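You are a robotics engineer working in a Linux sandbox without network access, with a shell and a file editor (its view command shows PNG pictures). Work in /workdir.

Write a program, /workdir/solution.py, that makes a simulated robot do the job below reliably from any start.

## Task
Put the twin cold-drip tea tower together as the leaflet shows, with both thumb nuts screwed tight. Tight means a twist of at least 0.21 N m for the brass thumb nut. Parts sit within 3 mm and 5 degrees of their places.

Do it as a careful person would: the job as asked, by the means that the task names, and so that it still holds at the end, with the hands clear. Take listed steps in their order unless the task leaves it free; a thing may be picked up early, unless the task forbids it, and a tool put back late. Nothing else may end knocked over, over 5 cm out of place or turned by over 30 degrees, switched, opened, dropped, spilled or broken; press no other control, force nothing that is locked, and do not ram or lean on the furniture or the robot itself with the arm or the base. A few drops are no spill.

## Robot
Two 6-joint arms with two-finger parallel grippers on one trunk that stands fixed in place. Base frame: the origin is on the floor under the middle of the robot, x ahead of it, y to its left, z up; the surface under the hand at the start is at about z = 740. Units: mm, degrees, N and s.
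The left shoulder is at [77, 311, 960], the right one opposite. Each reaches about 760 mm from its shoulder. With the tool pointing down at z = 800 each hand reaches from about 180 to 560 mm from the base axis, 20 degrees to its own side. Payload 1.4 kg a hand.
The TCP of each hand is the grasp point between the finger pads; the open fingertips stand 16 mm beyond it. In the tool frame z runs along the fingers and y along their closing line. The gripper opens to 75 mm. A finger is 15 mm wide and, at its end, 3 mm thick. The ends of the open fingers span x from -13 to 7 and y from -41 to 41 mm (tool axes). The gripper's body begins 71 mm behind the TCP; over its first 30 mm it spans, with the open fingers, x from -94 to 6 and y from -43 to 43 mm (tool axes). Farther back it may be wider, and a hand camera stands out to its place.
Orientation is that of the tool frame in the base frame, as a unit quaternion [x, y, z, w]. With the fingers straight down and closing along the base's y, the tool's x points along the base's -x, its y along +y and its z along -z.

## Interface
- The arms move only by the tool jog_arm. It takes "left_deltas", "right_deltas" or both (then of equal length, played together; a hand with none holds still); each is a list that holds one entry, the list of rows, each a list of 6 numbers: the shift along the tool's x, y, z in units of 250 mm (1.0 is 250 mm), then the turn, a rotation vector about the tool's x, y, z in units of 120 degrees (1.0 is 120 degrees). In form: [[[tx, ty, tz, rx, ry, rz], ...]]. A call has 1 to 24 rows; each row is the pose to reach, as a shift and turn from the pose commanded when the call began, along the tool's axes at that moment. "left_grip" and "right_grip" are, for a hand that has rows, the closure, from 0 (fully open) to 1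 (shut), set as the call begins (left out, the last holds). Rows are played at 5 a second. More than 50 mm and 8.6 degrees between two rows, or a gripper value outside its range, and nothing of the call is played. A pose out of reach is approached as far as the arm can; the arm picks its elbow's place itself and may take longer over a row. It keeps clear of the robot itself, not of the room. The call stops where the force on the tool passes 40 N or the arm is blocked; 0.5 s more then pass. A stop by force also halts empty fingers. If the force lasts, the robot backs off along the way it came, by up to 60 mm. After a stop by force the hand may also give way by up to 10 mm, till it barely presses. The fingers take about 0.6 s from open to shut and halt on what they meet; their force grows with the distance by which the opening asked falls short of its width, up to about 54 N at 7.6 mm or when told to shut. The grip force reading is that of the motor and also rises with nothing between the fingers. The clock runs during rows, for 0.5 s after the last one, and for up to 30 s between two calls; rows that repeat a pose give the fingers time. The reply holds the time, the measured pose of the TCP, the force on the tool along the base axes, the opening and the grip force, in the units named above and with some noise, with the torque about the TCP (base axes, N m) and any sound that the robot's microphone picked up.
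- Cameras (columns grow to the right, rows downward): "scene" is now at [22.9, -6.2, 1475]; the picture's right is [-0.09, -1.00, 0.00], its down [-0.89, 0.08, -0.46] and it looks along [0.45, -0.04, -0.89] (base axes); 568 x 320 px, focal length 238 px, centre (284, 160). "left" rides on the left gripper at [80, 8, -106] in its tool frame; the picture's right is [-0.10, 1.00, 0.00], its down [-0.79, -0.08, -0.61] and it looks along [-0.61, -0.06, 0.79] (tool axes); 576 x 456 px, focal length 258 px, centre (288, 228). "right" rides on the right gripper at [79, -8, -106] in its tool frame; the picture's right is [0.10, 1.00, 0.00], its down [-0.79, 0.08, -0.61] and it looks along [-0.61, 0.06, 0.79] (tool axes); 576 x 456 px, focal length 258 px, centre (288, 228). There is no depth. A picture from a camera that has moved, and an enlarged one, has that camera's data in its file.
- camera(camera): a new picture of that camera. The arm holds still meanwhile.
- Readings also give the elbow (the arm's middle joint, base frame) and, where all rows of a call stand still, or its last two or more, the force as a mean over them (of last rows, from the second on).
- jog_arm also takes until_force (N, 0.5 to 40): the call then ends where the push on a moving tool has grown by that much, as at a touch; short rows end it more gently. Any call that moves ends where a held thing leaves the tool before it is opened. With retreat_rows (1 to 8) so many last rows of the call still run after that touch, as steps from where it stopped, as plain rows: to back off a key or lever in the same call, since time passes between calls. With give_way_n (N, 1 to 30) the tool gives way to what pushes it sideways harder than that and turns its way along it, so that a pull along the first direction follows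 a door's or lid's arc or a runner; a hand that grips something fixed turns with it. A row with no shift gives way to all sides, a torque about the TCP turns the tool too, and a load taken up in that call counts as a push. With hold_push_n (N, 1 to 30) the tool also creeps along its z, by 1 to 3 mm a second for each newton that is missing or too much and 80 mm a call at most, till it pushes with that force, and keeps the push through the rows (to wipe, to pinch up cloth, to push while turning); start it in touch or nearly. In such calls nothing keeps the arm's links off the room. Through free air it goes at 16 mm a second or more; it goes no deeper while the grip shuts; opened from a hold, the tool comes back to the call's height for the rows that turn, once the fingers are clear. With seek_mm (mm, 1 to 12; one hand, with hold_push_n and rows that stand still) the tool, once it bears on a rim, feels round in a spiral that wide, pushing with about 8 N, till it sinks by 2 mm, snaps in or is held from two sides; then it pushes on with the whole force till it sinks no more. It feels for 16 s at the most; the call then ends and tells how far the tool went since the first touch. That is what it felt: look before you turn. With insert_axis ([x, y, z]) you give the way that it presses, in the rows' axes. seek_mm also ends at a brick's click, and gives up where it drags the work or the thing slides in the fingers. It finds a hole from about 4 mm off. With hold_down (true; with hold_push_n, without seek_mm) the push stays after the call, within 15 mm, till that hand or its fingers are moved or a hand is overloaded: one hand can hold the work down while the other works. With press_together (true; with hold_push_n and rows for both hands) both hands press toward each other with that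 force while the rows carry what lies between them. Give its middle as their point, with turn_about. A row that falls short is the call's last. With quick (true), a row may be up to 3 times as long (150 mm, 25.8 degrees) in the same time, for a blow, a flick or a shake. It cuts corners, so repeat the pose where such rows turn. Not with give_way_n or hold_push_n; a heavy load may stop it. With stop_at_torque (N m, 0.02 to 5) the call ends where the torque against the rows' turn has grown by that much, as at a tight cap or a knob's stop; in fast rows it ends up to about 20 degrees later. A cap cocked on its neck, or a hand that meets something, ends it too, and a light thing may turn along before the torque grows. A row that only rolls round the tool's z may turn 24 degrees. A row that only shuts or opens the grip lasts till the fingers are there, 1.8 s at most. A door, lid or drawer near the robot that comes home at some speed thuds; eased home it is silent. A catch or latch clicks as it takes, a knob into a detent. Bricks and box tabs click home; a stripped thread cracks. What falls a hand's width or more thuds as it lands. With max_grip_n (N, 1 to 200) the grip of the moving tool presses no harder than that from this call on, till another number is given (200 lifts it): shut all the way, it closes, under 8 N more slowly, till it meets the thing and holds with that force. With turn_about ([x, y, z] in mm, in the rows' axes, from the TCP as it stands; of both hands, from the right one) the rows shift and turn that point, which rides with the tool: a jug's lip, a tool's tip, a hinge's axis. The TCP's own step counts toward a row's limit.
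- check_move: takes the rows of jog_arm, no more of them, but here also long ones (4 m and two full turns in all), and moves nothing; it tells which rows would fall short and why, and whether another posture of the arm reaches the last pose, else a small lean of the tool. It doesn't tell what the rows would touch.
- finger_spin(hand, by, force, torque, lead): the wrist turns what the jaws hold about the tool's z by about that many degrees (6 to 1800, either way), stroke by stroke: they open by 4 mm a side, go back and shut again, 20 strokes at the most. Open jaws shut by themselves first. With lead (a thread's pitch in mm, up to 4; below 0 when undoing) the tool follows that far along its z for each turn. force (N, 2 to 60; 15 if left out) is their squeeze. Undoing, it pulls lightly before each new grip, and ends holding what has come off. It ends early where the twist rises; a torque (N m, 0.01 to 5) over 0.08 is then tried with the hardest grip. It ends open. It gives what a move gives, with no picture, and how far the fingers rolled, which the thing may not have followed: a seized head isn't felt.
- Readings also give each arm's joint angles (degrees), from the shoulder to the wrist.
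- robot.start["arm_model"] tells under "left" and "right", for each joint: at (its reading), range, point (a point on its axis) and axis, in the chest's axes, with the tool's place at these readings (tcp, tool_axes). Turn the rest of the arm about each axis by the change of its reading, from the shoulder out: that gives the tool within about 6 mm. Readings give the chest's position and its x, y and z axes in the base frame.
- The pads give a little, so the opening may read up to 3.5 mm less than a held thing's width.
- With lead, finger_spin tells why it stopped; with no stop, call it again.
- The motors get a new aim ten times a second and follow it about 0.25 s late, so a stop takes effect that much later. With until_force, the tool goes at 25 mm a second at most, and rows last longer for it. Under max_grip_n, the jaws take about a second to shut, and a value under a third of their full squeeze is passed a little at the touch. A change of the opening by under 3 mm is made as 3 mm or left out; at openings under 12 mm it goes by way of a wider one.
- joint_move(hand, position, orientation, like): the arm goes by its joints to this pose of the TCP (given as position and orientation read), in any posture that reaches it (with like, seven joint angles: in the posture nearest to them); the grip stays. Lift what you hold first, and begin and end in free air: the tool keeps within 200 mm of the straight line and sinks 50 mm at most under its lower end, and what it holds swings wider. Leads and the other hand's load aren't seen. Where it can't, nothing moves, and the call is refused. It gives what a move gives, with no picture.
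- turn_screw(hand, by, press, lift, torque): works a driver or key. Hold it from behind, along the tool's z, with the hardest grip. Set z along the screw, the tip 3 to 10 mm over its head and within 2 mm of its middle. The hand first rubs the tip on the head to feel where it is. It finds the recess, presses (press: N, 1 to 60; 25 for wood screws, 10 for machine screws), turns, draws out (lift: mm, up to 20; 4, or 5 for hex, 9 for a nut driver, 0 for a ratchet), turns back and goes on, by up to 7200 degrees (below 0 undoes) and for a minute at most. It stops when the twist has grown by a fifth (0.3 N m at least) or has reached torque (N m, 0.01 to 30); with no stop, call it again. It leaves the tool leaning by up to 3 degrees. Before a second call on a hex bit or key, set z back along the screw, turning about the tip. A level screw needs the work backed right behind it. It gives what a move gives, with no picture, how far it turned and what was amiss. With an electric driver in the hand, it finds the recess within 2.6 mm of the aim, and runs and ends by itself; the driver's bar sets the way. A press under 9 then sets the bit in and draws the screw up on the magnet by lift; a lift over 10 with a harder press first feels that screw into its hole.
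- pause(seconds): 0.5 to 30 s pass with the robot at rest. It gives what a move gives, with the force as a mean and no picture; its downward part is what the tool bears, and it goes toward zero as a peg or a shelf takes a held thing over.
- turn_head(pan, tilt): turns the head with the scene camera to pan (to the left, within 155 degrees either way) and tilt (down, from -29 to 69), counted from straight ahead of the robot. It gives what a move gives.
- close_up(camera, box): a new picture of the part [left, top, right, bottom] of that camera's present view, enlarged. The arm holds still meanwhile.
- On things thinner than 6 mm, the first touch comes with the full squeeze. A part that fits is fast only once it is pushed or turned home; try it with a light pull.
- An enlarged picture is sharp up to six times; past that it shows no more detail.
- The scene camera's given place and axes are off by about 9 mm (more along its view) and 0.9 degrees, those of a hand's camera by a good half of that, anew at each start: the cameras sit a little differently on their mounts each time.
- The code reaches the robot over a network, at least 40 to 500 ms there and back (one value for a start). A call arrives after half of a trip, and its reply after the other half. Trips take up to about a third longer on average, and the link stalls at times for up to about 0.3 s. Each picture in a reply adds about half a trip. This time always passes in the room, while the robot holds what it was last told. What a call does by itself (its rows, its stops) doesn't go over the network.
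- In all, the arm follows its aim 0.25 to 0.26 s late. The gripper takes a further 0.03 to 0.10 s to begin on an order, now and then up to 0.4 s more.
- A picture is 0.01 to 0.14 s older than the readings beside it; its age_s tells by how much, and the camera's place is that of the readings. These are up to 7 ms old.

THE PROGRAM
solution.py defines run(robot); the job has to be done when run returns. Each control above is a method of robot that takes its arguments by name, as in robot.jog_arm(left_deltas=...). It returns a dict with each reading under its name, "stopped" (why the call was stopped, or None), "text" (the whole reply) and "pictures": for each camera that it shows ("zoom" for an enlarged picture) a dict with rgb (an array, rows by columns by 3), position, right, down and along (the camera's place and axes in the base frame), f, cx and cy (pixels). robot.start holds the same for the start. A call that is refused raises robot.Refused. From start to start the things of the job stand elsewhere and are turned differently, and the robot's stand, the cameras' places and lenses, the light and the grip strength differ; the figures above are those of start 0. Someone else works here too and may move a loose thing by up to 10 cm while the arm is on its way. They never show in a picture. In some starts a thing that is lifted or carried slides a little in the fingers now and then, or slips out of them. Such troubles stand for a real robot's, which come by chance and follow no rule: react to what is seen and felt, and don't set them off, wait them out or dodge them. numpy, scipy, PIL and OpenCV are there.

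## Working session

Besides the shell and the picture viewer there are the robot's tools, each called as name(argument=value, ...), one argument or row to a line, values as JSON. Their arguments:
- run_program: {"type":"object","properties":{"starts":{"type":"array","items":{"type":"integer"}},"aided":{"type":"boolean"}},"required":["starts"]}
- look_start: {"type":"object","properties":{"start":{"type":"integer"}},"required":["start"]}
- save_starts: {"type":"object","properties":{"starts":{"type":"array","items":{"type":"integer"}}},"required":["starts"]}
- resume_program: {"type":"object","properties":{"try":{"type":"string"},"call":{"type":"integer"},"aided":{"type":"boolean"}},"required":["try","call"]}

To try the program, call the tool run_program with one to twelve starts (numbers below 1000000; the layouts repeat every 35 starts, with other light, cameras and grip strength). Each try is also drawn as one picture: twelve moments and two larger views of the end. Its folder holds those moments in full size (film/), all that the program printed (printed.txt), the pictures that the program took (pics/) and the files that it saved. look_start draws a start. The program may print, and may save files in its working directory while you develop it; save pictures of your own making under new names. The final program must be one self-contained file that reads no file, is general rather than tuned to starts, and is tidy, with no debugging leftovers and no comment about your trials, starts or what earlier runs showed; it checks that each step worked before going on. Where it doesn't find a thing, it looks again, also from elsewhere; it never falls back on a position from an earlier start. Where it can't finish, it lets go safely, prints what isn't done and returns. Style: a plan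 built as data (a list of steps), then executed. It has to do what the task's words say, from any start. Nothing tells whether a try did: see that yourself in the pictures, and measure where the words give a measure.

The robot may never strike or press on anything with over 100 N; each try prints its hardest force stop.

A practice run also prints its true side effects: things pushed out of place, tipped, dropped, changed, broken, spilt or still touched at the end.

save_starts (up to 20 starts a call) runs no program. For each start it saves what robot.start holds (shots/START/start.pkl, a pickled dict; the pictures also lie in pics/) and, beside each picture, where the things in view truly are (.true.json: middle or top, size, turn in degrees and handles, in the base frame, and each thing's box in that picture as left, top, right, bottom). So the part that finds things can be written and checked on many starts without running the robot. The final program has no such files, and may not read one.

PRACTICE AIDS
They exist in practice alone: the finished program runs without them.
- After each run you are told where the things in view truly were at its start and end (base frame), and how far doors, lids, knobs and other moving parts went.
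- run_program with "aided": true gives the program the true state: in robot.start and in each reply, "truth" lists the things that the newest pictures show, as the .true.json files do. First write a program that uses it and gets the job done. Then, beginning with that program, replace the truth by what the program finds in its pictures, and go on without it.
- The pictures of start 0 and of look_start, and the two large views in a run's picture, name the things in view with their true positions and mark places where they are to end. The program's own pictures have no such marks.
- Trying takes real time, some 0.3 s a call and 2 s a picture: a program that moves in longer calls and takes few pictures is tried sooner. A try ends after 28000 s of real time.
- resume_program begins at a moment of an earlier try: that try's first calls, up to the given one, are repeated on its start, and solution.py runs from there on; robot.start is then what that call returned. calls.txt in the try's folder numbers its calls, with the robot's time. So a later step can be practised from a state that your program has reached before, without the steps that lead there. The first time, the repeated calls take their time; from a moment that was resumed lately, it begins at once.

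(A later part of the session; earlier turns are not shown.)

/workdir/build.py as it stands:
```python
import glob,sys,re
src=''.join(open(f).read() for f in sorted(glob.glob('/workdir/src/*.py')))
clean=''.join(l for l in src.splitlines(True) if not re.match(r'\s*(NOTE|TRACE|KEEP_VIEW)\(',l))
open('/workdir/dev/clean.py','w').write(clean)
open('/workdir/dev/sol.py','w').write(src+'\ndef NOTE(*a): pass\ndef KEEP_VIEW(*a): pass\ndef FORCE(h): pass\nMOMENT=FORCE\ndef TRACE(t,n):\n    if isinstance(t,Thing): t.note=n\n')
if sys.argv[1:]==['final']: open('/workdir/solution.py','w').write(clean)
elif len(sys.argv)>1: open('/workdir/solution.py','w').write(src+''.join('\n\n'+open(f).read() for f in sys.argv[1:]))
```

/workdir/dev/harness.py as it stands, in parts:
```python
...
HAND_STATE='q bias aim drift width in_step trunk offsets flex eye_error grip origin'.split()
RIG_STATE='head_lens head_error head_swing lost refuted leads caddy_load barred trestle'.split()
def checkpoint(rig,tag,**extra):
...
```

run_program(
  starts=[361,396,370,376,351,352,354,378,366,363,371,356],
  aided=true,
)

```text
start 361: the program ran to its end; ended at 100 s after 60 calls; force stops 0; side effects: none; picture: runs/038_start361/film.png
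truly, at the start (base frame, mm): slate tower base middle [472.0, -17.0, 872.0], turned 93.0 degrees; walnut shelf middle [336.0, 320.0, 758.0], turned -94.0 degrees; walnut shelf middle [425.0, 314.0, 758.0], turned -94.0 degrees; bamboo spacer middle [510.0, 358.0, 798.0], turned -92.0 degrees; bamboo spacer middle [505.0, 238.0, 798.0], turned -92.0 degrees; glass flask middle [595.0, -150.0, 779.0], turned 27.0 degrees; amber leaf chamber middle [451.0, -410.0, 776.0], turned 167.0 degrees; steel filter middle [359.0, -369.0, 774.0], turned -171.0 degrees; blue water tank middle [617.0, 42.0, 786.0], turned -75.0 degrees; walnut lid middle [337.0, -469.0, 749.0], turned -88.0 degrees; bamboo spacer middle [508.0, 298.0, 798.0], turned -92.0 degrees; bamboo spacer middle [503.0, 178.0, 798.0], turned -92.0 degrees; glass flask middle [469.0, -304.0, 779.0], turned 23.0 degrees; amber leaf chamber middle [653.0, -497.0, 776.0], turned -156.0 degrees; steel filter middle [310.0, -233.0, 774.0], turned -118.0 degrees; blue water tank middle [744.0, -342.0, 786.0], turned 68.0 degrees
truly, at the end (base frame, mm): slate tower base middle [472.0, -17.0, 872.0], turned 93.0 degrees; walnut shelf middle [336.0, 320.0, 758.0], turned -94.0 degrees; walnut shelf middle [425.0, 314.0, 758.0], turned -94.0 degrees; bamboo spacer middle [510.0, 358.0, 798.0], turned -92.0 degrees; bamboo spacer middle [505.0, 238.0, 798.0], turned -92.0 degrees; glass flask middle [595.0, -150.0, 779.0], turned 27.0 degrees; amber leaf chamber middle [451.0, -410.0, 776.0], turned 167.0 degrees; steel filter middle [359.0, -369.0, 774.0], turned -171.0 degrees; blue water tank middle [617.0, 42.0, 786.0], turned -75.0 degrees; walnut lid middle [337.0, -469.0, 749.0], turned -88.0 degrees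; bamboo spacer middle [508.0, 298.0, 798.0], turned -92.0 degrees; bamboo spacer middle [503.0, 178.0, 798.0], turned -92.0 degrees; glass flask middle [469.0, -304.0, 779.0], turned 23.0 degrees; amber leaf chamber middle [653.0, -497.0, 776.0], turned -156.0 degrees; steel filter middle [310.0, -233.0, 774.0], turned -118.0 degrees; blue water tank middle [744.0, -342.0, 786.0], turned 68.0 degrees

start 396: the program ran to its end; ended at 105 s after 61 calls; force stops 0; side effects: none; picture: runs/038_start396/film.png
truly, at the start (base frame, mm): slate tower base middle [472.0, -17.0, 872.0], turned 93.0 degrees; walnut shelf middle [335.0, 320.0, 758.0], turned -94.0 degrees; walnut shelf middle [425.0, 314.0, 758.0], turned -94.0 degrees; bamboo spacer middle [510.0, 358.0, 798.0], turned -92.0 degrees; bamboo spacer middle [505.0, 238.0, 798.0], turned -92.0 degrees; glass flask middle [595.0, -149.0, 779.0], turned 27.0 degrees; amber leaf chamber middle [451.0, -409.0, 776.0], turned 167.0 degrees; steel filter middle [359.0, -369.0, 774.0], turned -171.0 degrees; blue water tank middle [617.0, 42.0, 786.0], turned -75.0 degrees; walnut lid middle [337.0, -469.0, 749.0], turned -88.0 degrees; drip needle middle [565.0, 236.0, 790.0], turned -92.0 degrees; bamboo spacer middle [508.0, 298.0, 798.0], turned -92.0 degrees; bamboo spacer middle [503.0, 178.0, 798.0], turned -92.0 degrees; glass flask middle [469.0, -304.0, 779.0], turned 23.0 degrees; amber leaf chamber middle [653.0, -497.0, 776.0], turned -156.0 degrees; steel filter middle [311.0, -233.0, 774.0], turned -118.0 degrees
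truly, at the end (base frame, mm): slate tower base middle [472.0, -17.0, 872.0], turned 93.0 degrees; walnut shelf middle [335.0, 320.0, 758.0], turned -94.0 degrees; walnut shelf middle [425.0, 314.0, 758.0], turned -94.0 degrees; bamboo spacer middle [510.0, 358.0, 798.0], turned -92.0 degrees; bamboo spacer middle [505.0, 238.0, 798.0], turned -92.0 degrees; glass flask middle [595.0, -149.0, 779.0], turned 27.0 degrees; amber leaf chamber middle [451.0, -409.0, 776.0], turned 167.0 degrees; steel filter middle [359.0, -369.0, 774.0], turned -171.0 degrees; blue water tank middle [617.0, 42.0, 786.0], turned -75.0 degrees; walnut lid middle [337.0, -469.0, 749.0], turned -88.0 degrees; drip needle middle [565.0, 236.0, 790.0], turned -92.0 degrees; bamboo spacer middle [508.0, 298.0, 798.0], turned -92.0 degrees; bamboo spacer middle [503.0, 178.0, 798.0], turned -92.0 degrees; glass flask middle [469.0, -304.0, 779.0], turned 23.0 degrees; amber leaf chamber middle [653.0, -497.0, 776.0], turned -156.0 degrees; steel filter middle [311.0, -233.0, 774.0], turned -118.0 degrees

start 370: the program ran to its end; ended at 138 s after 69 calls; force stops 0; side effects: none; picture: runs/038_start370/film.png
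truly, at the start (base frame, mm): slate tower base middle [490.0, -31.0, 872.0], turned -17.0 degrees; walnut shelf middle [309.0, 215.0, 758.0], turned -89.0 degrees; walnut shelf middle [399.0, 217.0, 758.0], turned -89.0 degrees; bamboo spacer middle [519.0, 311.0, 798.0], turned -97.0 degrees; bamboo spacer middle [506.0, 192.0, 798.0], turned -97.0 degrees; glass flask middle [530.0, -183.0, 779.0], turned -152.0 degrees; amber leaf chamber middle [598.0, -625.0, 776.0], turned -179.0 degrees; steel filter middle [318.0, -393.0, 774.0], turned -90.0 degrees; blue water tank middle [430.0, -621.0, 786.0], turned 108.0 degrees; walnut lid middle [331.0, -554.0, 749.0], turned 71.0 degrees; drip needle middle [565.0, 185.0, 790.0], turned -97.0 degrees; bamboo spacer middle [512.0, 252.0, 798.0], turned -97.0 degrees; bamboo spacer middle [499.0, 132.0, 798.0], turned -97.0 degrees; glass flask middle [367.0, -260.0, 779.0], turned 51.0 degrees; amber leaf chamber middle [602.0, -508.0, 767.0], turned -17.0 degrees; steel filter middle [616.0, -232.0, 774.0], turned 43.0 degrees
truly, at the end (base frame, mm): slate tower base middle [490.0, -31.0, 872.0], turned -17.0 degrees; walnut shelf middle [309.0, 215.0, 758.0], turned -89.0 degrees; walnut shelf middle [399.0, 217.0, 758.0], turned -89.0 degrees; bamboo spacer middle [519.0, 311.0, 798.0], turned -97.0 degrees; bamboo spacer middle [506.0, 192.0, 798.0], turned -97.0 degrees; glass flask middle [530.0, -183.0, 779.0], turned -152.0 degrees; amber leaf chamber middle [598.0, -625.0, 776.0], turned -179.0 degrees; steel filter middle [318.0, -393.0, 774.0], turned -90.0 degrees; blue water tank middle [430.0, -621.0, 786.0], turned 108.0 degrees; walnut lid middle [331.0, -554.0, 749.0], turned 71.0 degrees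; bamboo spacer middle [512.0, 252.0, 798.0], turned -97.0 degrees; bamboo spacer middle [499.0, 132.0, 798.0], turned -97.0 degrees; glass flask middle [367.0, -260.0, 779.0], turned 51.0 degrees; amber leaf chamber middle [602.0, -508.0, 767.0], turned -17.0 degrees; steel filter middle [616.0, -232.0, 774.0], turned 43.0 degrees; blue water tank middle [605.0, -420.0, 786.0], turned 143.0 degrees

start 376: the program ran to its end; ended at 107 s after 61 calls; force stops 0; side effects: none; picture: runs/038_start376/film.png
truly, at the start (base frame, mm): slate tower base middle [462.0, -19.0, 872.0], turned -80.0 degrees; walnut shelf middle [224.0, 203.0, 758.0], turned -86.0 degrees; walnut shelf middle [314.0, 209.0, 758.0], turned -86.0 degrees; bamboo spacer middle [453.0, 356.0, 798.0], turned -84.0 degrees; bamboo spacer middle [467.0, 237.0, 798.0], turned -84.0 degrees; glass flask middle [221.0, -217.0, 779.0], turned -165.0 degrees; amber leaf chamber middle [230.0, -307.0, 776.0], turned -79.0 degrees; steel filter middle [282.0, -4.0, 774.0], turned -105.0 degrees; blue water tank middle [567.0, -228.0, 776.0], turned 122.0 degrees; drip needle middle [526.0, 243.0, 790.0], turned -84.0 degrees; bamboo spacer middle [460.0, 296.0, 798.0], turned -84.0 degrees; bamboo spacer middle [474.0, 177.0, 798.0], turned -84.0 degrees; glass flask middle [222.0, -399.0, 779.0], turned 20.0 degrees; amber leaf chamber middle [564.0, -397.0, 776.0], turned -88.0 degrees; steel filter middle [558.0, -542.0, 774.0], turned -5.0 degrees; blue water tank middle [380.0, -244.0, 786.0], turned -44.0 degrees
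truly, at the end (base frame, mm): slate tower base middle [462.0, -19.0, 872.0], turned -80.0 degrees; walnut shelf middle [224.0, 203.0, 758.0], turned -86.0 degrees; walnut shelf middle [314.0, 209.0, 758.0], turned -86.0 degrees; bamboo spacer middle [453.0, 356.0, 798.0], turned -84.0 degrees; bamboo spacer middle [467.0, 237.0, 798.0], turned -84.0 degrees; glass flask middle [221.0, -217.0, 779.0], turned -165.0 degrees; amber leaf chamber middle [230.0, -307.0, 776.0], turned -79.0 degrees; steel filter middle [282.0, -4.0, 774.0], turned -105.0 degrees; blue water tank middle [567.0, -228.0, 776.0], turned 122.0 degrees; walnut lid middle [304.0, -509.0, 749.0], turned -120.0 degrees; drip needle middle [526.0, 243.0, 790.0], turned -84.0 degrees; bamboo spacer middle [460.0, 296.0, 798.0], turned -84.0 degrees; bamboo spacer middle [474.0, 177.0, 798.0], turned -84.0 degrees; glass flask middle [222.0, -399.0, 779.0], turned 20.0 degrees; amber leaf chamber middle [564.0, -397.0, 776.0], turned -88.0 degrees; steel filter middle [558.0, -542.0, 774.0], turned -5.0 degrees

start 351: the program ran to its end; ended at 107 s after 61 calls; force stops 0; side effects: none; picture: runs/038_start351/film.png
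truly, at the start (base frame, mm): slate tower base middle [470.0, 56.0, 872.0], turned -106.0 degrees; walnut shelf middle [298.0, 341.0, 758.0], turned -87.0 degrees; walnut shelf middle [369.0, 356.0, 758.0], turned -87.0 degrees; bamboo spacer middle [491.0, 349.0, 798.0], turned -112.0 degrees; glass flask middle [607.0, -72.0, 779.0], turned -83.0 degrees; amber leaf chamber middle [589.0, -450.0, 776.0], turned 89.0 degrees; steel filter middle [381.0, -135.0, 774.0], turned -77.0 degrees; blue water tank middle [607.0, 54.0, 786.0], turned -88.0 degrees; walnut lid middle [311.0, -429.0, 749.0], turned 53.0 degrees; drip needle middle [546.0, 326.0, 790.0], turned -112.0 degrees; bamboo spacer middle [513.0, 404.0, 798.0], turned -112.0 degrees; bamboo spacer middle [468.0, 293.0, 798.0], turned -112.0 degrees; glass flask middle [700.0, -192.0, 779.0], turned 152.0 degrees; amber leaf chamber middle [628.0, -328.0, 776.0], turned 79.0 degrees; steel filter middle [368.0, -253.0, 774.0], turned -60.0 degrees; blue water tank middle [318.0, 56.0, 786.0], turned -103.0 degrees
truly, at the end (base frame, mm): slate tower base middle [470.0, 56.0, 872.0], turned -106.0 degrees; walnut shelf middle [298.0, 341.0, 758.0], turned -87.0 degrees; walnut shelf middle [369.0, 356.0, 758.0], turned -87.0 degrees; bamboo spacer middle [536.0, 460.0, 798.0], turned -112.0 degrees; bamboo spacer middle [491.0, 349.0, 798.0], turned -112.0 degrees; glass flask middle [607.0, -72.0, 779.0], turned -83.0 degrees; amber leaf chamber middle [589.0, -450.0, 776.0], turned 89.0 degrees; steel filter middle [381.0, -135.0, 774.0], turned -77.0 degrees; blue water tank middle [607.0, 54.0, 786.0], turned -88.0 degrees; walnut lid middle [311.0, -429.0, 749.0], turned 53.0 degrees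; drip needle middle [546.0, 326.0, 790.0], turned -112.0 degrees; bamboo spacer middle [513.0, 404.0, 798.0], turned -112.0 degrees; bamboo spacer middle [468.0, 293.0, 798.0], turned -112.0 degrees; glass flask middle [700.0, -192.0, 779.0], turned 152.0 degrees; amber leaf chamber middle [628.0, -328.0, 776.0], turned 79.0 degrees; steel filter middle [368.0, -253.0, 774.0], turned -60.0 degrees

start 352: the program ran to its end; ended at 185 s after 85 calls; force stops 0; side effects: none; picture: runs/038_start352/film.png
truly, at the start (base frame, mm): slate tower base middle [367.0, -29.0, 872.0], turned 55.0 degrees; walnut shelf middle [192.0, 308.0, 758.0], turned -91.0 degrees; walnut shelf middle [282.0, 306.0, 758.0], turned -91.0 degrees; bamboo spacer middle [401.0, 388.0, 798.0], turned -80.0 degrees; bamboo spacer middle [421.0, 270.0, 798.0], turned -80.0 degrees; glass flask middle [279.0, -241.0, 779.0], turned -101.0 degrees; amber leaf chamber middle [535.0, -348.0, 776.0], turned 141.0 degrees; steel filter middle [202.0, -215.0, 774.0], turned -171.0 degrees; blue water tank middle [410.0, -227.0, 792.0], turned -90.0 degrees; walnut lid middle [192.0, -341.0, 749.0], turned 24.0 degrees; drip needle middle [481.0, 280.0, 790.0], turned -80.0 degrees; bamboo spacer middle [411.0, 329.0, 798.0], turned -80.0 degrees; bamboo spacer middle [432.0, 211.0, 798.0], turned -80.0 degrees; glass flask middle [303.0, -343.0, 779.0], turned 149.0 degrees; steel filter middle [306.0, -470.0, 774.0], turned 9.0 degrees; blue water tank middle [497.0, -235.0, 786.0], turned -14.0 degrees
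truly, at the end (base frame, mm): slate tower base middle [367.0, -29.0, 872.0], turned 55.0 degrees; walnut shelf middle [192.0, 308.0, 758.0], turned -91.0 degrees; walnut shelf middle [282.0, 306.0, 758.0], turned -91.0 degrees; bamboo spacer middle [401.0, 388.0, 798.0], turned -80.0 degrees; bamboo spacer middle [421.0, 270.0, 798.0], turned -80.0 degrees; glass flask middle [279.0, -241.0, 779.0], turned -101.0 degrees; amber leaf chamber middle [535.0, -348.0, 776.0], turned 141.0 degrees; steel filter middle [202.0, -215.0, 774.0], turned -171.0 degrees; blue water tank middle [410.0, -227.0, 792.0], turned -90.0 degrees; walnut lid middle [192.0, -341.0, 749.0], turned 24.0 degrees; drip needle middle [481.0, 280.0, 790.0], turned -80.0 degrees; bamboo spacer middle [411.0, 329.0, 798.0], turned -80.0 degrees; bamboo spacer middle [432.0, 211.0, 798.0], turned -80.0 degrees; glass flask middle [303.0, -343.0, 779.0], turned 149.0 degrees; amber leaf chamber middle [418.0, -591.0, 776.0], turned -43.0 degrees; steel filter middle [306.0, -470.0, 774.0], turned 9.0 degrees

start 354: the program ran to its end; ended at 137 s after 64 calls; force stops 0; side effects: none; picture: runs/038_start354/film.png
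truly, at the start (base frame, mm): slate tower base middle [460.0, 27.0, 872.0], turned 75.0 degrees; walnut shelf middle [200.0, 314.0, 758.0], turned -84.0 degrees; walnut shelf middle [337.0, 415.0, 752.0], turned 85.0 degrees; bamboo spacer middle [438.0, 415.0, 798.0], turned -84.0 degrees; bamboo spacer middle [451.0, 296.0, 798.0], turned -84.0 degrees; glass flask middle [302.0, 83.0, 779.0], turned -74.0 degrees; amber leaf chamber middle [213.0, -219.0, 776.0], turned -74.0 degrees; steel filter middle [230.0, -323.0, 774.0], turned -66.0 degrees; blue water tank middle [323.0, -350.0, 786.0], turned -118.0 degrees; drip needle middle [511.0, 302.0, 790.0], turned -84.0 degrees; bamboo spacer middle [444.0, 355.0, 798.0], turned -84.0 degrees; bamboo spacer middle [458.0, 236.0, 798.0], turned -84.0 degrees; glass flask middle [207.0, -46.0, 779.0], turned 163.0 degrees; amber leaf chamber middle [606.0, -370.0, 776.0], turned 124.0 degrees; steel filter middle [328.0, -180.0, 774.0], turned -148.0 degrees; blue water tank middle [314.0, -45.0, 786.0], turned -35.0 degrees
truly, at the end (base frame, mm): slate tower base middle [460.0, 27.0, 872.0], turned 75.0 degrees; walnut shelf middle [200.0, 314.0, 758.0], turned -84.0 degrees; walnut shelf middle [337.0, 415.0, 752.0], turned 85.0 degrees; bamboo spacer middle [438.0, 415.0, 798.0], turned -84.0 degrees; bamboo spacer middle [451.0, 296.0, 798.0], turned -84.0 degrees; glass flask middle [302.0, 83.0, 779.0], turned -74.0 degrees; amber leaf chamber middle [213.0, -219.0, 776.0], turned -74.0 degrees; steel filter middle [230.0, -323.0, 774.0], turned -66.0 degrees; blue water tank middle [323.0, -350.0, 786.0], turned -118.0 degrees; walnut lid middle [284.0, -554.0, 749.0], turned 162.0 degrees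; bamboo spacer middle [444.0, 355.0, 798.0], turned -84.0 degrees; bamboo spacer middle [458.0, 236.0, 798.0], turned -84.0 degrees; glass flask middle [207.0, -46.0, 779.0], turned 163.0 degrees; amber leaf chamber middle [606.0, -370.0, 776.0], turned 124.0 degrees; steel filter middle [328.0, -180.0, 774.0], turned -148.0 degrees; blue water tank middle [314.0, -45.0, 786.0], turned -35.0 degrees

start 378: the program ran to its end; ended at 129 s after 69 calls; force stops 0; side effects: none; picture: runs/038_start378/film.png
truly, at the start (base frame, mm): slate tower base middle [483.0, 33.0, 872.0], turned 71.0 degrees; walnut shelf middle [259.0, 346.0, 758.0], turned -94.0 degrees; walnut shelf middle [349.0, 339.0, 758.0], turned -94.0 degrees; bamboo spacer middle [450.0, 425.0, 798.0], turned -87.0 degrees; bamboo spacer middle [456.0, 305.0, 798.0], turned -87.0 degrees; glass flask middle [247.0, -1.0, 779.0], turned -179.0 degrees; amber leaf chamber middle [318.0, -477.0, 776.0], turned 110.0 degrees; steel filter middle [375.0, -148.0, 774.0], turned 90.0 degrees; blue water tank middle [244.0, -348.0, 786.0], turned 147.0 degrees; walnut lid middle [618.0, -248.0, 749.0], turned -114.0 degrees; drip needle middle [516.0, 308.0, 790.0], turned -87.0 degrees; bamboo spacer middle [453.0, 365.0, 798.0], turned -87.0 degrees; bamboo spacer middle [459.0, 245.0, 798.0], turned -87.0 degrees; glass flask middle [265.0, -147.0, 779.0], turned 109.0 degrees; amber leaf chamber middle [492.0, -512.0, 776.0], turned -103.0 degrees; steel filter middle [548.0, -373.0, 774.0], turned 138.0 degrees
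truly, at the end (base frame, mm): slate tower base middle [483.0, 33.0, 872.0], turned 71.0 degrees; walnut shelf middle [259.0, 346.0, 758.0], turned -94.0 degrees; walnut shelf middle [349.0, 339.0, 758.0], turned -94.0 degrees; bamboo spacer middle [450.0, 425.0, 798.0], turned -87.0 degrees; bamboo spacer middle [456.0, 305.0, 798.0], turned -87.0 degrees; glass flask middle [247.0, -1.0, 779.0], turned -179.0 degrees; amber leaf chamber middle [318.0, -477.0, 776.0], turned 110.0 degrees; steel filter middle [375.0, -148.0, 774.0], turned 90.0 degrees; blue water tank middle [244.0, -348.0, 786.0], turned 147.0 degrees; walnut lid middle [618.0, -248.0, 749.0], turned -114.0 degrees; drip needle middle [516.0, 308.0, 790.0], turned -87.0 degrees; bamboo spacer middle [453.0, 365.0, 798.0], turned -87.0 degrees; bamboo spacer middle [459.0, 245.0, 798.0], turned -87.0 degrees; glass flask middle [265.0, -147.0, 779.0], turned 109.0 degrees; amber leaf chamber middle [492.0, -512.0, 776.0], turned -103.0 degrees; steel filter middle [548.0, -373.0, 774.0], turned 138.0 degrees

start 366: the program ran to its end; ended at 173 s after 79 calls; force stops 0; side effects: none; picture: runs/038_start366/film.png
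truly, at the start (base frame, mm): slate tower base middle [355.0, -81.0, 872.0], turned -84.0 degrees; walnut shelf middle [215.0, 213.0, 758.0], turned -91.0 degrees; walnut shelf middle [305.0, 211.0, 758.0], turned -91.0 degrees; bamboo spacer middle [424.0, 331.0, 798.0], turned -87.0 degrees; bamboo spacer middle [429.0, 212.0, 798.0], turned -87.0 degrees; glass flask middle [225.0, -68.0, 779.0], turned -30.0 degrees; amber leaf chamber middle [501.0, -335.0, 776.0], turned -20.0 degrees; steel filter middle [335.0, -267.0, 774.0], turned -153.0 degrees; blue water tank middle [295.0, -543.0, 786.0], turned 26.0 degrees; walnut lid middle [198.0, -549.0, 749.0], turned 105.0 degrees; drip needle middle [489.0, 214.0, 790.0], turned -87.0 degrees; bamboo spacer middle [426.0, 271.0, 798.0], turned -87.0 degrees; bamboo spacer middle [432.0, 152.0, 798.0], turned -87.0 degrees; glass flask middle [470.0, -605.0, 779.0], turned -92.0 degrees; amber leaf chamber middle [291.0, -430.0, 776.0], turned 21.0 degrees; steel filter middle [186.0, -250.0, 774.0], turned -64.0 degrees
truly, at the end (base frame, mm): slate tower base middle [355.0, -81.0, 872.0], turned -84.0 degrees; walnut shelf middle [215.0, 213.0, 758.0], turned -91.0 degrees; walnut shelf middle [305.0, 211.0, 758.0], turned -91.0 degrees; bamboo spacer middle [424.0, 331.0, 798.0], turned -87.0 degrees; bamboo spacer middle [429.0, 212.0, 798.0], turned -87.0 degrees; glass flask middle [225.0, -68.0, 779.0], turned -30.0 degrees; amber leaf chamber middle [501.0, -335.0, 776.0], turned -20.0 degrees; steel filter middle [335.0, -267.0, 774.0], turned -153.0 degrees; blue water tank middle [295.0, -543.0, 786.0], turned 26.0 degrees; walnut lid middle [198.0, -549.0, 749.0], turned 105.0 degrees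; bamboo spacer middle [426.0, 271.0, 798.0], turned -87.0 degrees; bamboo spacer middle [432.0, 152.0, 798.0], turned -87.0 degrees; glass flask middle [470.0, -605.0, 779.0], turned -92.0 degrees; amber leaf chamber middle [291.0, -430.0, 776.0], turned 21.0 degrees; steel filter middle [186.0, -250.0, 774.0], turned -64.0 degrees; blue water tank middle [487.0, -182.0, 786.0], turned 142.0 degrees

start 363: the program ran to its end; ended at 235 s after 83 calls; force stops 0; side effects: none; picture: runs/038_start363/film.png
truly, at the start (base frame, mm): slate tower base middle [321.0, -54.0, 872.0], turned -39.0 degrees; walnut shelf middle [189.0, 239.0, 758.0], turned -84.0 degrees; walnut shelf middle [278.0, 249.0, 758.0], turned -84.0 degrees; bamboo spacer middle [386.0, 317.0, 798.0], turned -96.0 degrees; bamboo spacer middle [373.0, 198.0, 798.0], turned -96.0 degrees; glass flask middle [308.0, -251.0, 779.0], turned 141.0 degrees; amber leaf chamber middle [330.0, -511.0, 776.0], turned -90.0 degrees; steel filter middle [183.0, -269.0, 774.0], turned 70.0 degrees; blue water tank middle [323.0, -382.0, 774.0], turned 93.0 degrees; walnut lid middle [245.0, -516.0, 749.0], turned -27.0 degrees; drip needle middle [433.0, 191.0, 790.0], turned -96.0 degrees; bamboo spacer middle [380.0, 257.0, 798.0], turned -96.0 degrees; bamboo spacer middle [367.0, 138.0, 798.0], turned -96.0 degrees; glass flask middle [242.0, -383.0, 779.0], turned -137.0 degrees; amber leaf chamber middle [410.0, -645.0, 776.0], turned 172.0 degrees; blue water tank middle [499.0, -415.0, 786.0], turned -90.0 degrees
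truly, at the end (base frame, mm): slate tower base middle [321.0, -54.0, 872.0], turned -39.0 degrees; walnut shelf middle [189.0, 239.0, 758.0], turned -84.0 degrees; walnut shelf middle [278.0, 249.0, 758.0], turned -84.0 degrees; bamboo spacer middle [386.0, 317.0, 798.0], turned -96.0 degrees; bamboo spacer middle [373.0, 198.0, 798.0], turned -96.0 degrees; glass flask middle [308.0, -251.0, 779.0], turned 141.0 degrees; amber leaf chamber middle [330.0, -511.0, 776.0], turned -90.0 degrees; steel filter middle [183.0, -269.0, 774.0], turned 70.0 degrees; blue water tank middle [323.0, -382.0, 774.0], turned 93.0 degrees; walnut lid middle [245.0, -516.0, 749.0], turned -27.0 degrees; drip needle middle [433.0, 191.0, 790.0], turned -96.0 degrees; bamboo spacer middle [380.0, 257.0, 798.0], turned -96.0 degrees; bamboo spacer middle [367.0, 138.0, 798.0], turned -96.0 degrees; glass flask middle [242.0, -383.0, 779.0], turned -137.0 degrees; amber leaf chamber middle [410.0, -645.0, 776.0], turned 172.0 degrees; steel filter middle [286.0, -620.0, 774.0], turned -162.0 degrees

start 371: the program ran to its end; ended at 168 s after 75 calls; force stops 0; side effects: none; picture: runs/038_start371/film.png
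truly, at the start (base frame, mm): slate tower base middle [343.0, -34.0, 872.0], turned -89.0 degrees; walnut shelf middle [268.0, 272.0, 758.0], turned -92.0 degrees; walnut shelf middle [545.0, 404.0, 746.0], turned 84.0 degrees; bamboo spacer middle [363.0, 390.0, 798.0], turned -89.0 degrees; bamboo spacer middle [366.0, 270.0, 798.0], turned -89.0 degrees; glass flask middle [213.0, 59.0, 779.0], turned -59.0 degrees; amber leaf chamber middle [471.0, -148.0, 776.0], turned 132.0 degrees; steel filter middle [319.0, -413.0, 774.0], turned 175.0 degrees; blue water tank middle [469.0, -40.0, 786.0], turned 152.0 degrees; walnut lid middle [245.0, -309.0, 749.0], turned -57.0 degrees; drip needle middle [426.0, 271.0, 790.0], turned -89.0 degrees; bamboo spacer middle [365.0, 330.0, 798.0], turned -89.0 degrees; bamboo spacer middle [367.0, 210.0, 798.0], turned -89.0 degrees; glass flask middle [413.0, -558.0, 779.0], turned 19.0 degrees; amber leaf chamber middle [232.0, -451.0, 776.0], turned -175.0 degrees; steel filter middle [193.0, -87.0, 774.0], turned -109.0 degrees
truly, at the end (base frame, mm): slate tower base middle [343.0, -34.0, 872.0], turned -89.0 degrees; walnut shelf middle [268.0, 272.0, 758.0], turned -92.0 degrees; walnut shelf middle [545.0, 404.0, 746.0], turned 84.0 degrees; bamboo spacer middle [363.0, 390.0, 798.0], turned -89.0 degrees; bamboo spacer middle [366.0, 270.0, 798.0], turned -89.0 degrees; glass flask middle [213.0, 59.0, 779.0], turned -59.0 degrees; amber leaf chamber middle [471.0, -148.0, 776.0], turned 132.0 degrees; steel filter middle [319.0, -413.0, 774.0], turned 175.0 degrees; blue water tank middle [469.0, -40.0, 786.0], turned 152.0 degrees; walnut lid middle [245.0, -309.0, 749.0], turned -57.0 degrees; drip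 needle middle [426.0, 271.0, 790.0], turned -89.0 degrees; bamboo spacer middle [365.0, 330.0, 798.0], turned -89.0 degrees; bamboo spacer middle [367.0, 210.0, 798.0], turned -89.0 degrees; glass flask middle [413.0, -558.0, 779.0], turned 19.0 degrees; amber leaf chamber middle [232.0, -451.0, 776.0], turned -175.0 degrees; steel filter middle [193.0, -87.0, 774.0], turned -109.0 degrees

start 356: the program ran to its end; ended at 109 s after 62 calls; force stops 0; side effects: none; picture: runs/038_start356/film.png
truly, at the start (base frame, mm): slate tower base middle [441.0, -34.0, 872.0], turned -132.0 degrees; walnut shelf middle [229.0, 278.0, 758.0], turned -98.0 degrees; walnut shelf middle [360.0, 355.0, 758.0], turned 92.0 degrees; bamboo spacer middle [449.0, 384.0, 798.0], turned -74.0 degrees; bamboo spacer middle [482.0, 268.0, 798.0], turned -74.0 degrees; glass flask middle [386.0, -300.0, 779.0], turned -7.0 degrees; amber leaf chamber middle [552.0, -518.0, 776.0], turned -19.0 degrees; steel filter middle [224.0, -192.0, 774.0], turned 104.0 degrees; blue water tank middle [393.0, -419.0, 786.0], turned -104.0 degrees; walnut lid middle [261.0, -388.0, 749.0], turned 24.0 degrees; drip needle middle [539.0, 284.0, 790.0], turned -74.0 degrees; bamboo spacer middle [465.0, 326.0, 798.0], turned -74.0 degrees; bamboo spacer middle [498.0, 210.0, 798.0], turned -74.0 degrees; glass flask middle [269.0, -261.0, 779.0], turned 177.0 degrees; amber leaf chamber middle [456.0, -579.0, 776.0], turned -76.0 degrees; steel filter middle [258.0, -113.0, 774.0], turned 43.0 degrees
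truly, at the end (base frame, mm): slate tower base middle [441.0, -34.0, 872.0], turned -132.0 degrees; walnut shelf middle [229.0, 278.0, 758.0], turned -98.0 degrees; walnut shelf middle [360.0, 355.0, 758.0], turned 92.0 degrees; bamboo spacer middle [449.0, 384.0, 798.0], turned -74.0 degrees; bamboo spacer middle [482.0, 268.0, 798.0], turned -74.0 degrees; glass flask middle [386.0, -300.0, 779.0], turned -7.0 degrees; amber leaf chamber middle [552.0, -518.0, 776.0], turned -19.0 degrees; steel filter middle [224.0, -192.0, 774.0], turned 104.0 degrees; blue water tank middle [393.0, -419.0, 786.0], turned -104.0 degrees; walnut lid middle [261.0, -388.0, 749.0], turned 24.0 degrees; drip needle middle [539.0, 284.0, 790.0], turned -74.0 degrees; bamboo spacer middle [465.0, 326.0, 798.0], turned -74.0 degrees; bamboo spacer middle [498.0, 210.0, 798.0], turned -74.0 degrees; glass flask middle [269.0, -261.0, 779.0], turned 177.0 degrees; amber leaf chamber middle [456.0, -579.0, 776.0], turned -76.0 degrees; steel filter middle [258.0, -113.0, 774.0], turned 43.0 degrees
```

```bash
cd /workdir && tail -22 runs/038_start361/out.txt | cut -c1-200; grep -n "trestle\|TRESTLE" src/*
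```

```text
  #60 found shelf [333.16 323.02 756.12] 0.34 [0.93 1.15 174] 1.88
  #60 found shelf [422.68 316.97 756.76] 0.29 [0.93 1.04 168] 1.88
  #60 found tank [745.46 -335.22 787.44] 0.49 [0.6 0.99 84] 1.55
  #60 found tank [616.83 46.45 786.32] 0.42 [0.6 0.94 94] 1.53
  #60 found chamber [454.74 -406.96 775.27] 0.24 [0.7 0.96 74] 1.65
  #60 found chamber [659.6 -493.27 774.56] 0.48 [0.64 0.82 65] 1.46
  #60 found lid [341.27 -468.05 749.45] 0.16 [0.94 1.05 46] 1.89
  #60 found lid [464.26 -566.53 749.49] 0.20 [0.92 0.87 43] 1.78
  #60 found filter [312.39 -231.04 773.26] 0.34 [0.75 0.87 57] 1.62
  #60 found filter [363.48 -368.77 773.29] 0.69 [0.79 0.81 53] 1.60
  #60 found flask [471.36 -300.6 779.51] 0.24 [0.86 0.86 59] 1.73
  #60 found flask [596.18 -144.81 779.55] 0.79 [0.78 0.7 47] 1.47
Traceback (most recent call last):
  File "solution.py", line 2606, in run
    checkpoint(rig,'done %d'%k,step=k+1)
    ~~~~~~~~~~^^^^^^^^^^^^^^^^^^^^^^^^^^
  File "solution.py", line 2544, in checkpoint
    pickle.dump(st,open('ck_%04d.pkl'%spy.n,'wb'));print('CK',tag,spy.stamp())
    ~~~~~~~~~~~^^^^^^^^^^^^^^^^^^^^^^^^^^^^^^^^^^^
_pickle.PicklingError: Can't pickle <class '<run_path>.Thing'>: import of module '<run_path>' failed

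END [#60 t98 real85 cpu15 234MB]
src/50_rig.py:105:        self.lost, self.refuted, self.barred, self.leads, self.caddy_load, self.trestle = set(), [], [], [], [], []
src/65_calibration.py:6:TRESTLE = Shape().box((-90, 90), (-52, 52), (0, 11))
src/65_calibration.py:206:def trestle_under(things):
src/65_calibration.py:208:    return [Thing(TRESTLE, moved(t.T, (TABLE - t.T[2, 3]) * UP)) for t in things if t.kind == "shelf" and t.T[2, 3] > TABLE + 5]
src/65_calibration.py:231:        rig.trestle = trestle_under(rig.things)
src/70_grasps.py:78:        room = rig.room(hand, q[alive], opening, obstacles + rig.trestle, enough=14) - least
```

```bash
cd /workdir && sed -i "s/caddy_load barred trestle'/caddy_load barred'/" dev/harness.py dev/off.py && python3 build.py dev/harness.py && grep -n "RIG_STATE=" solution.py && rm -rf runs/038_*
```

```text
2539:RIG_STATE='head_lens head_error head_swing lost refuted leads caddy_load barred'.split()
```

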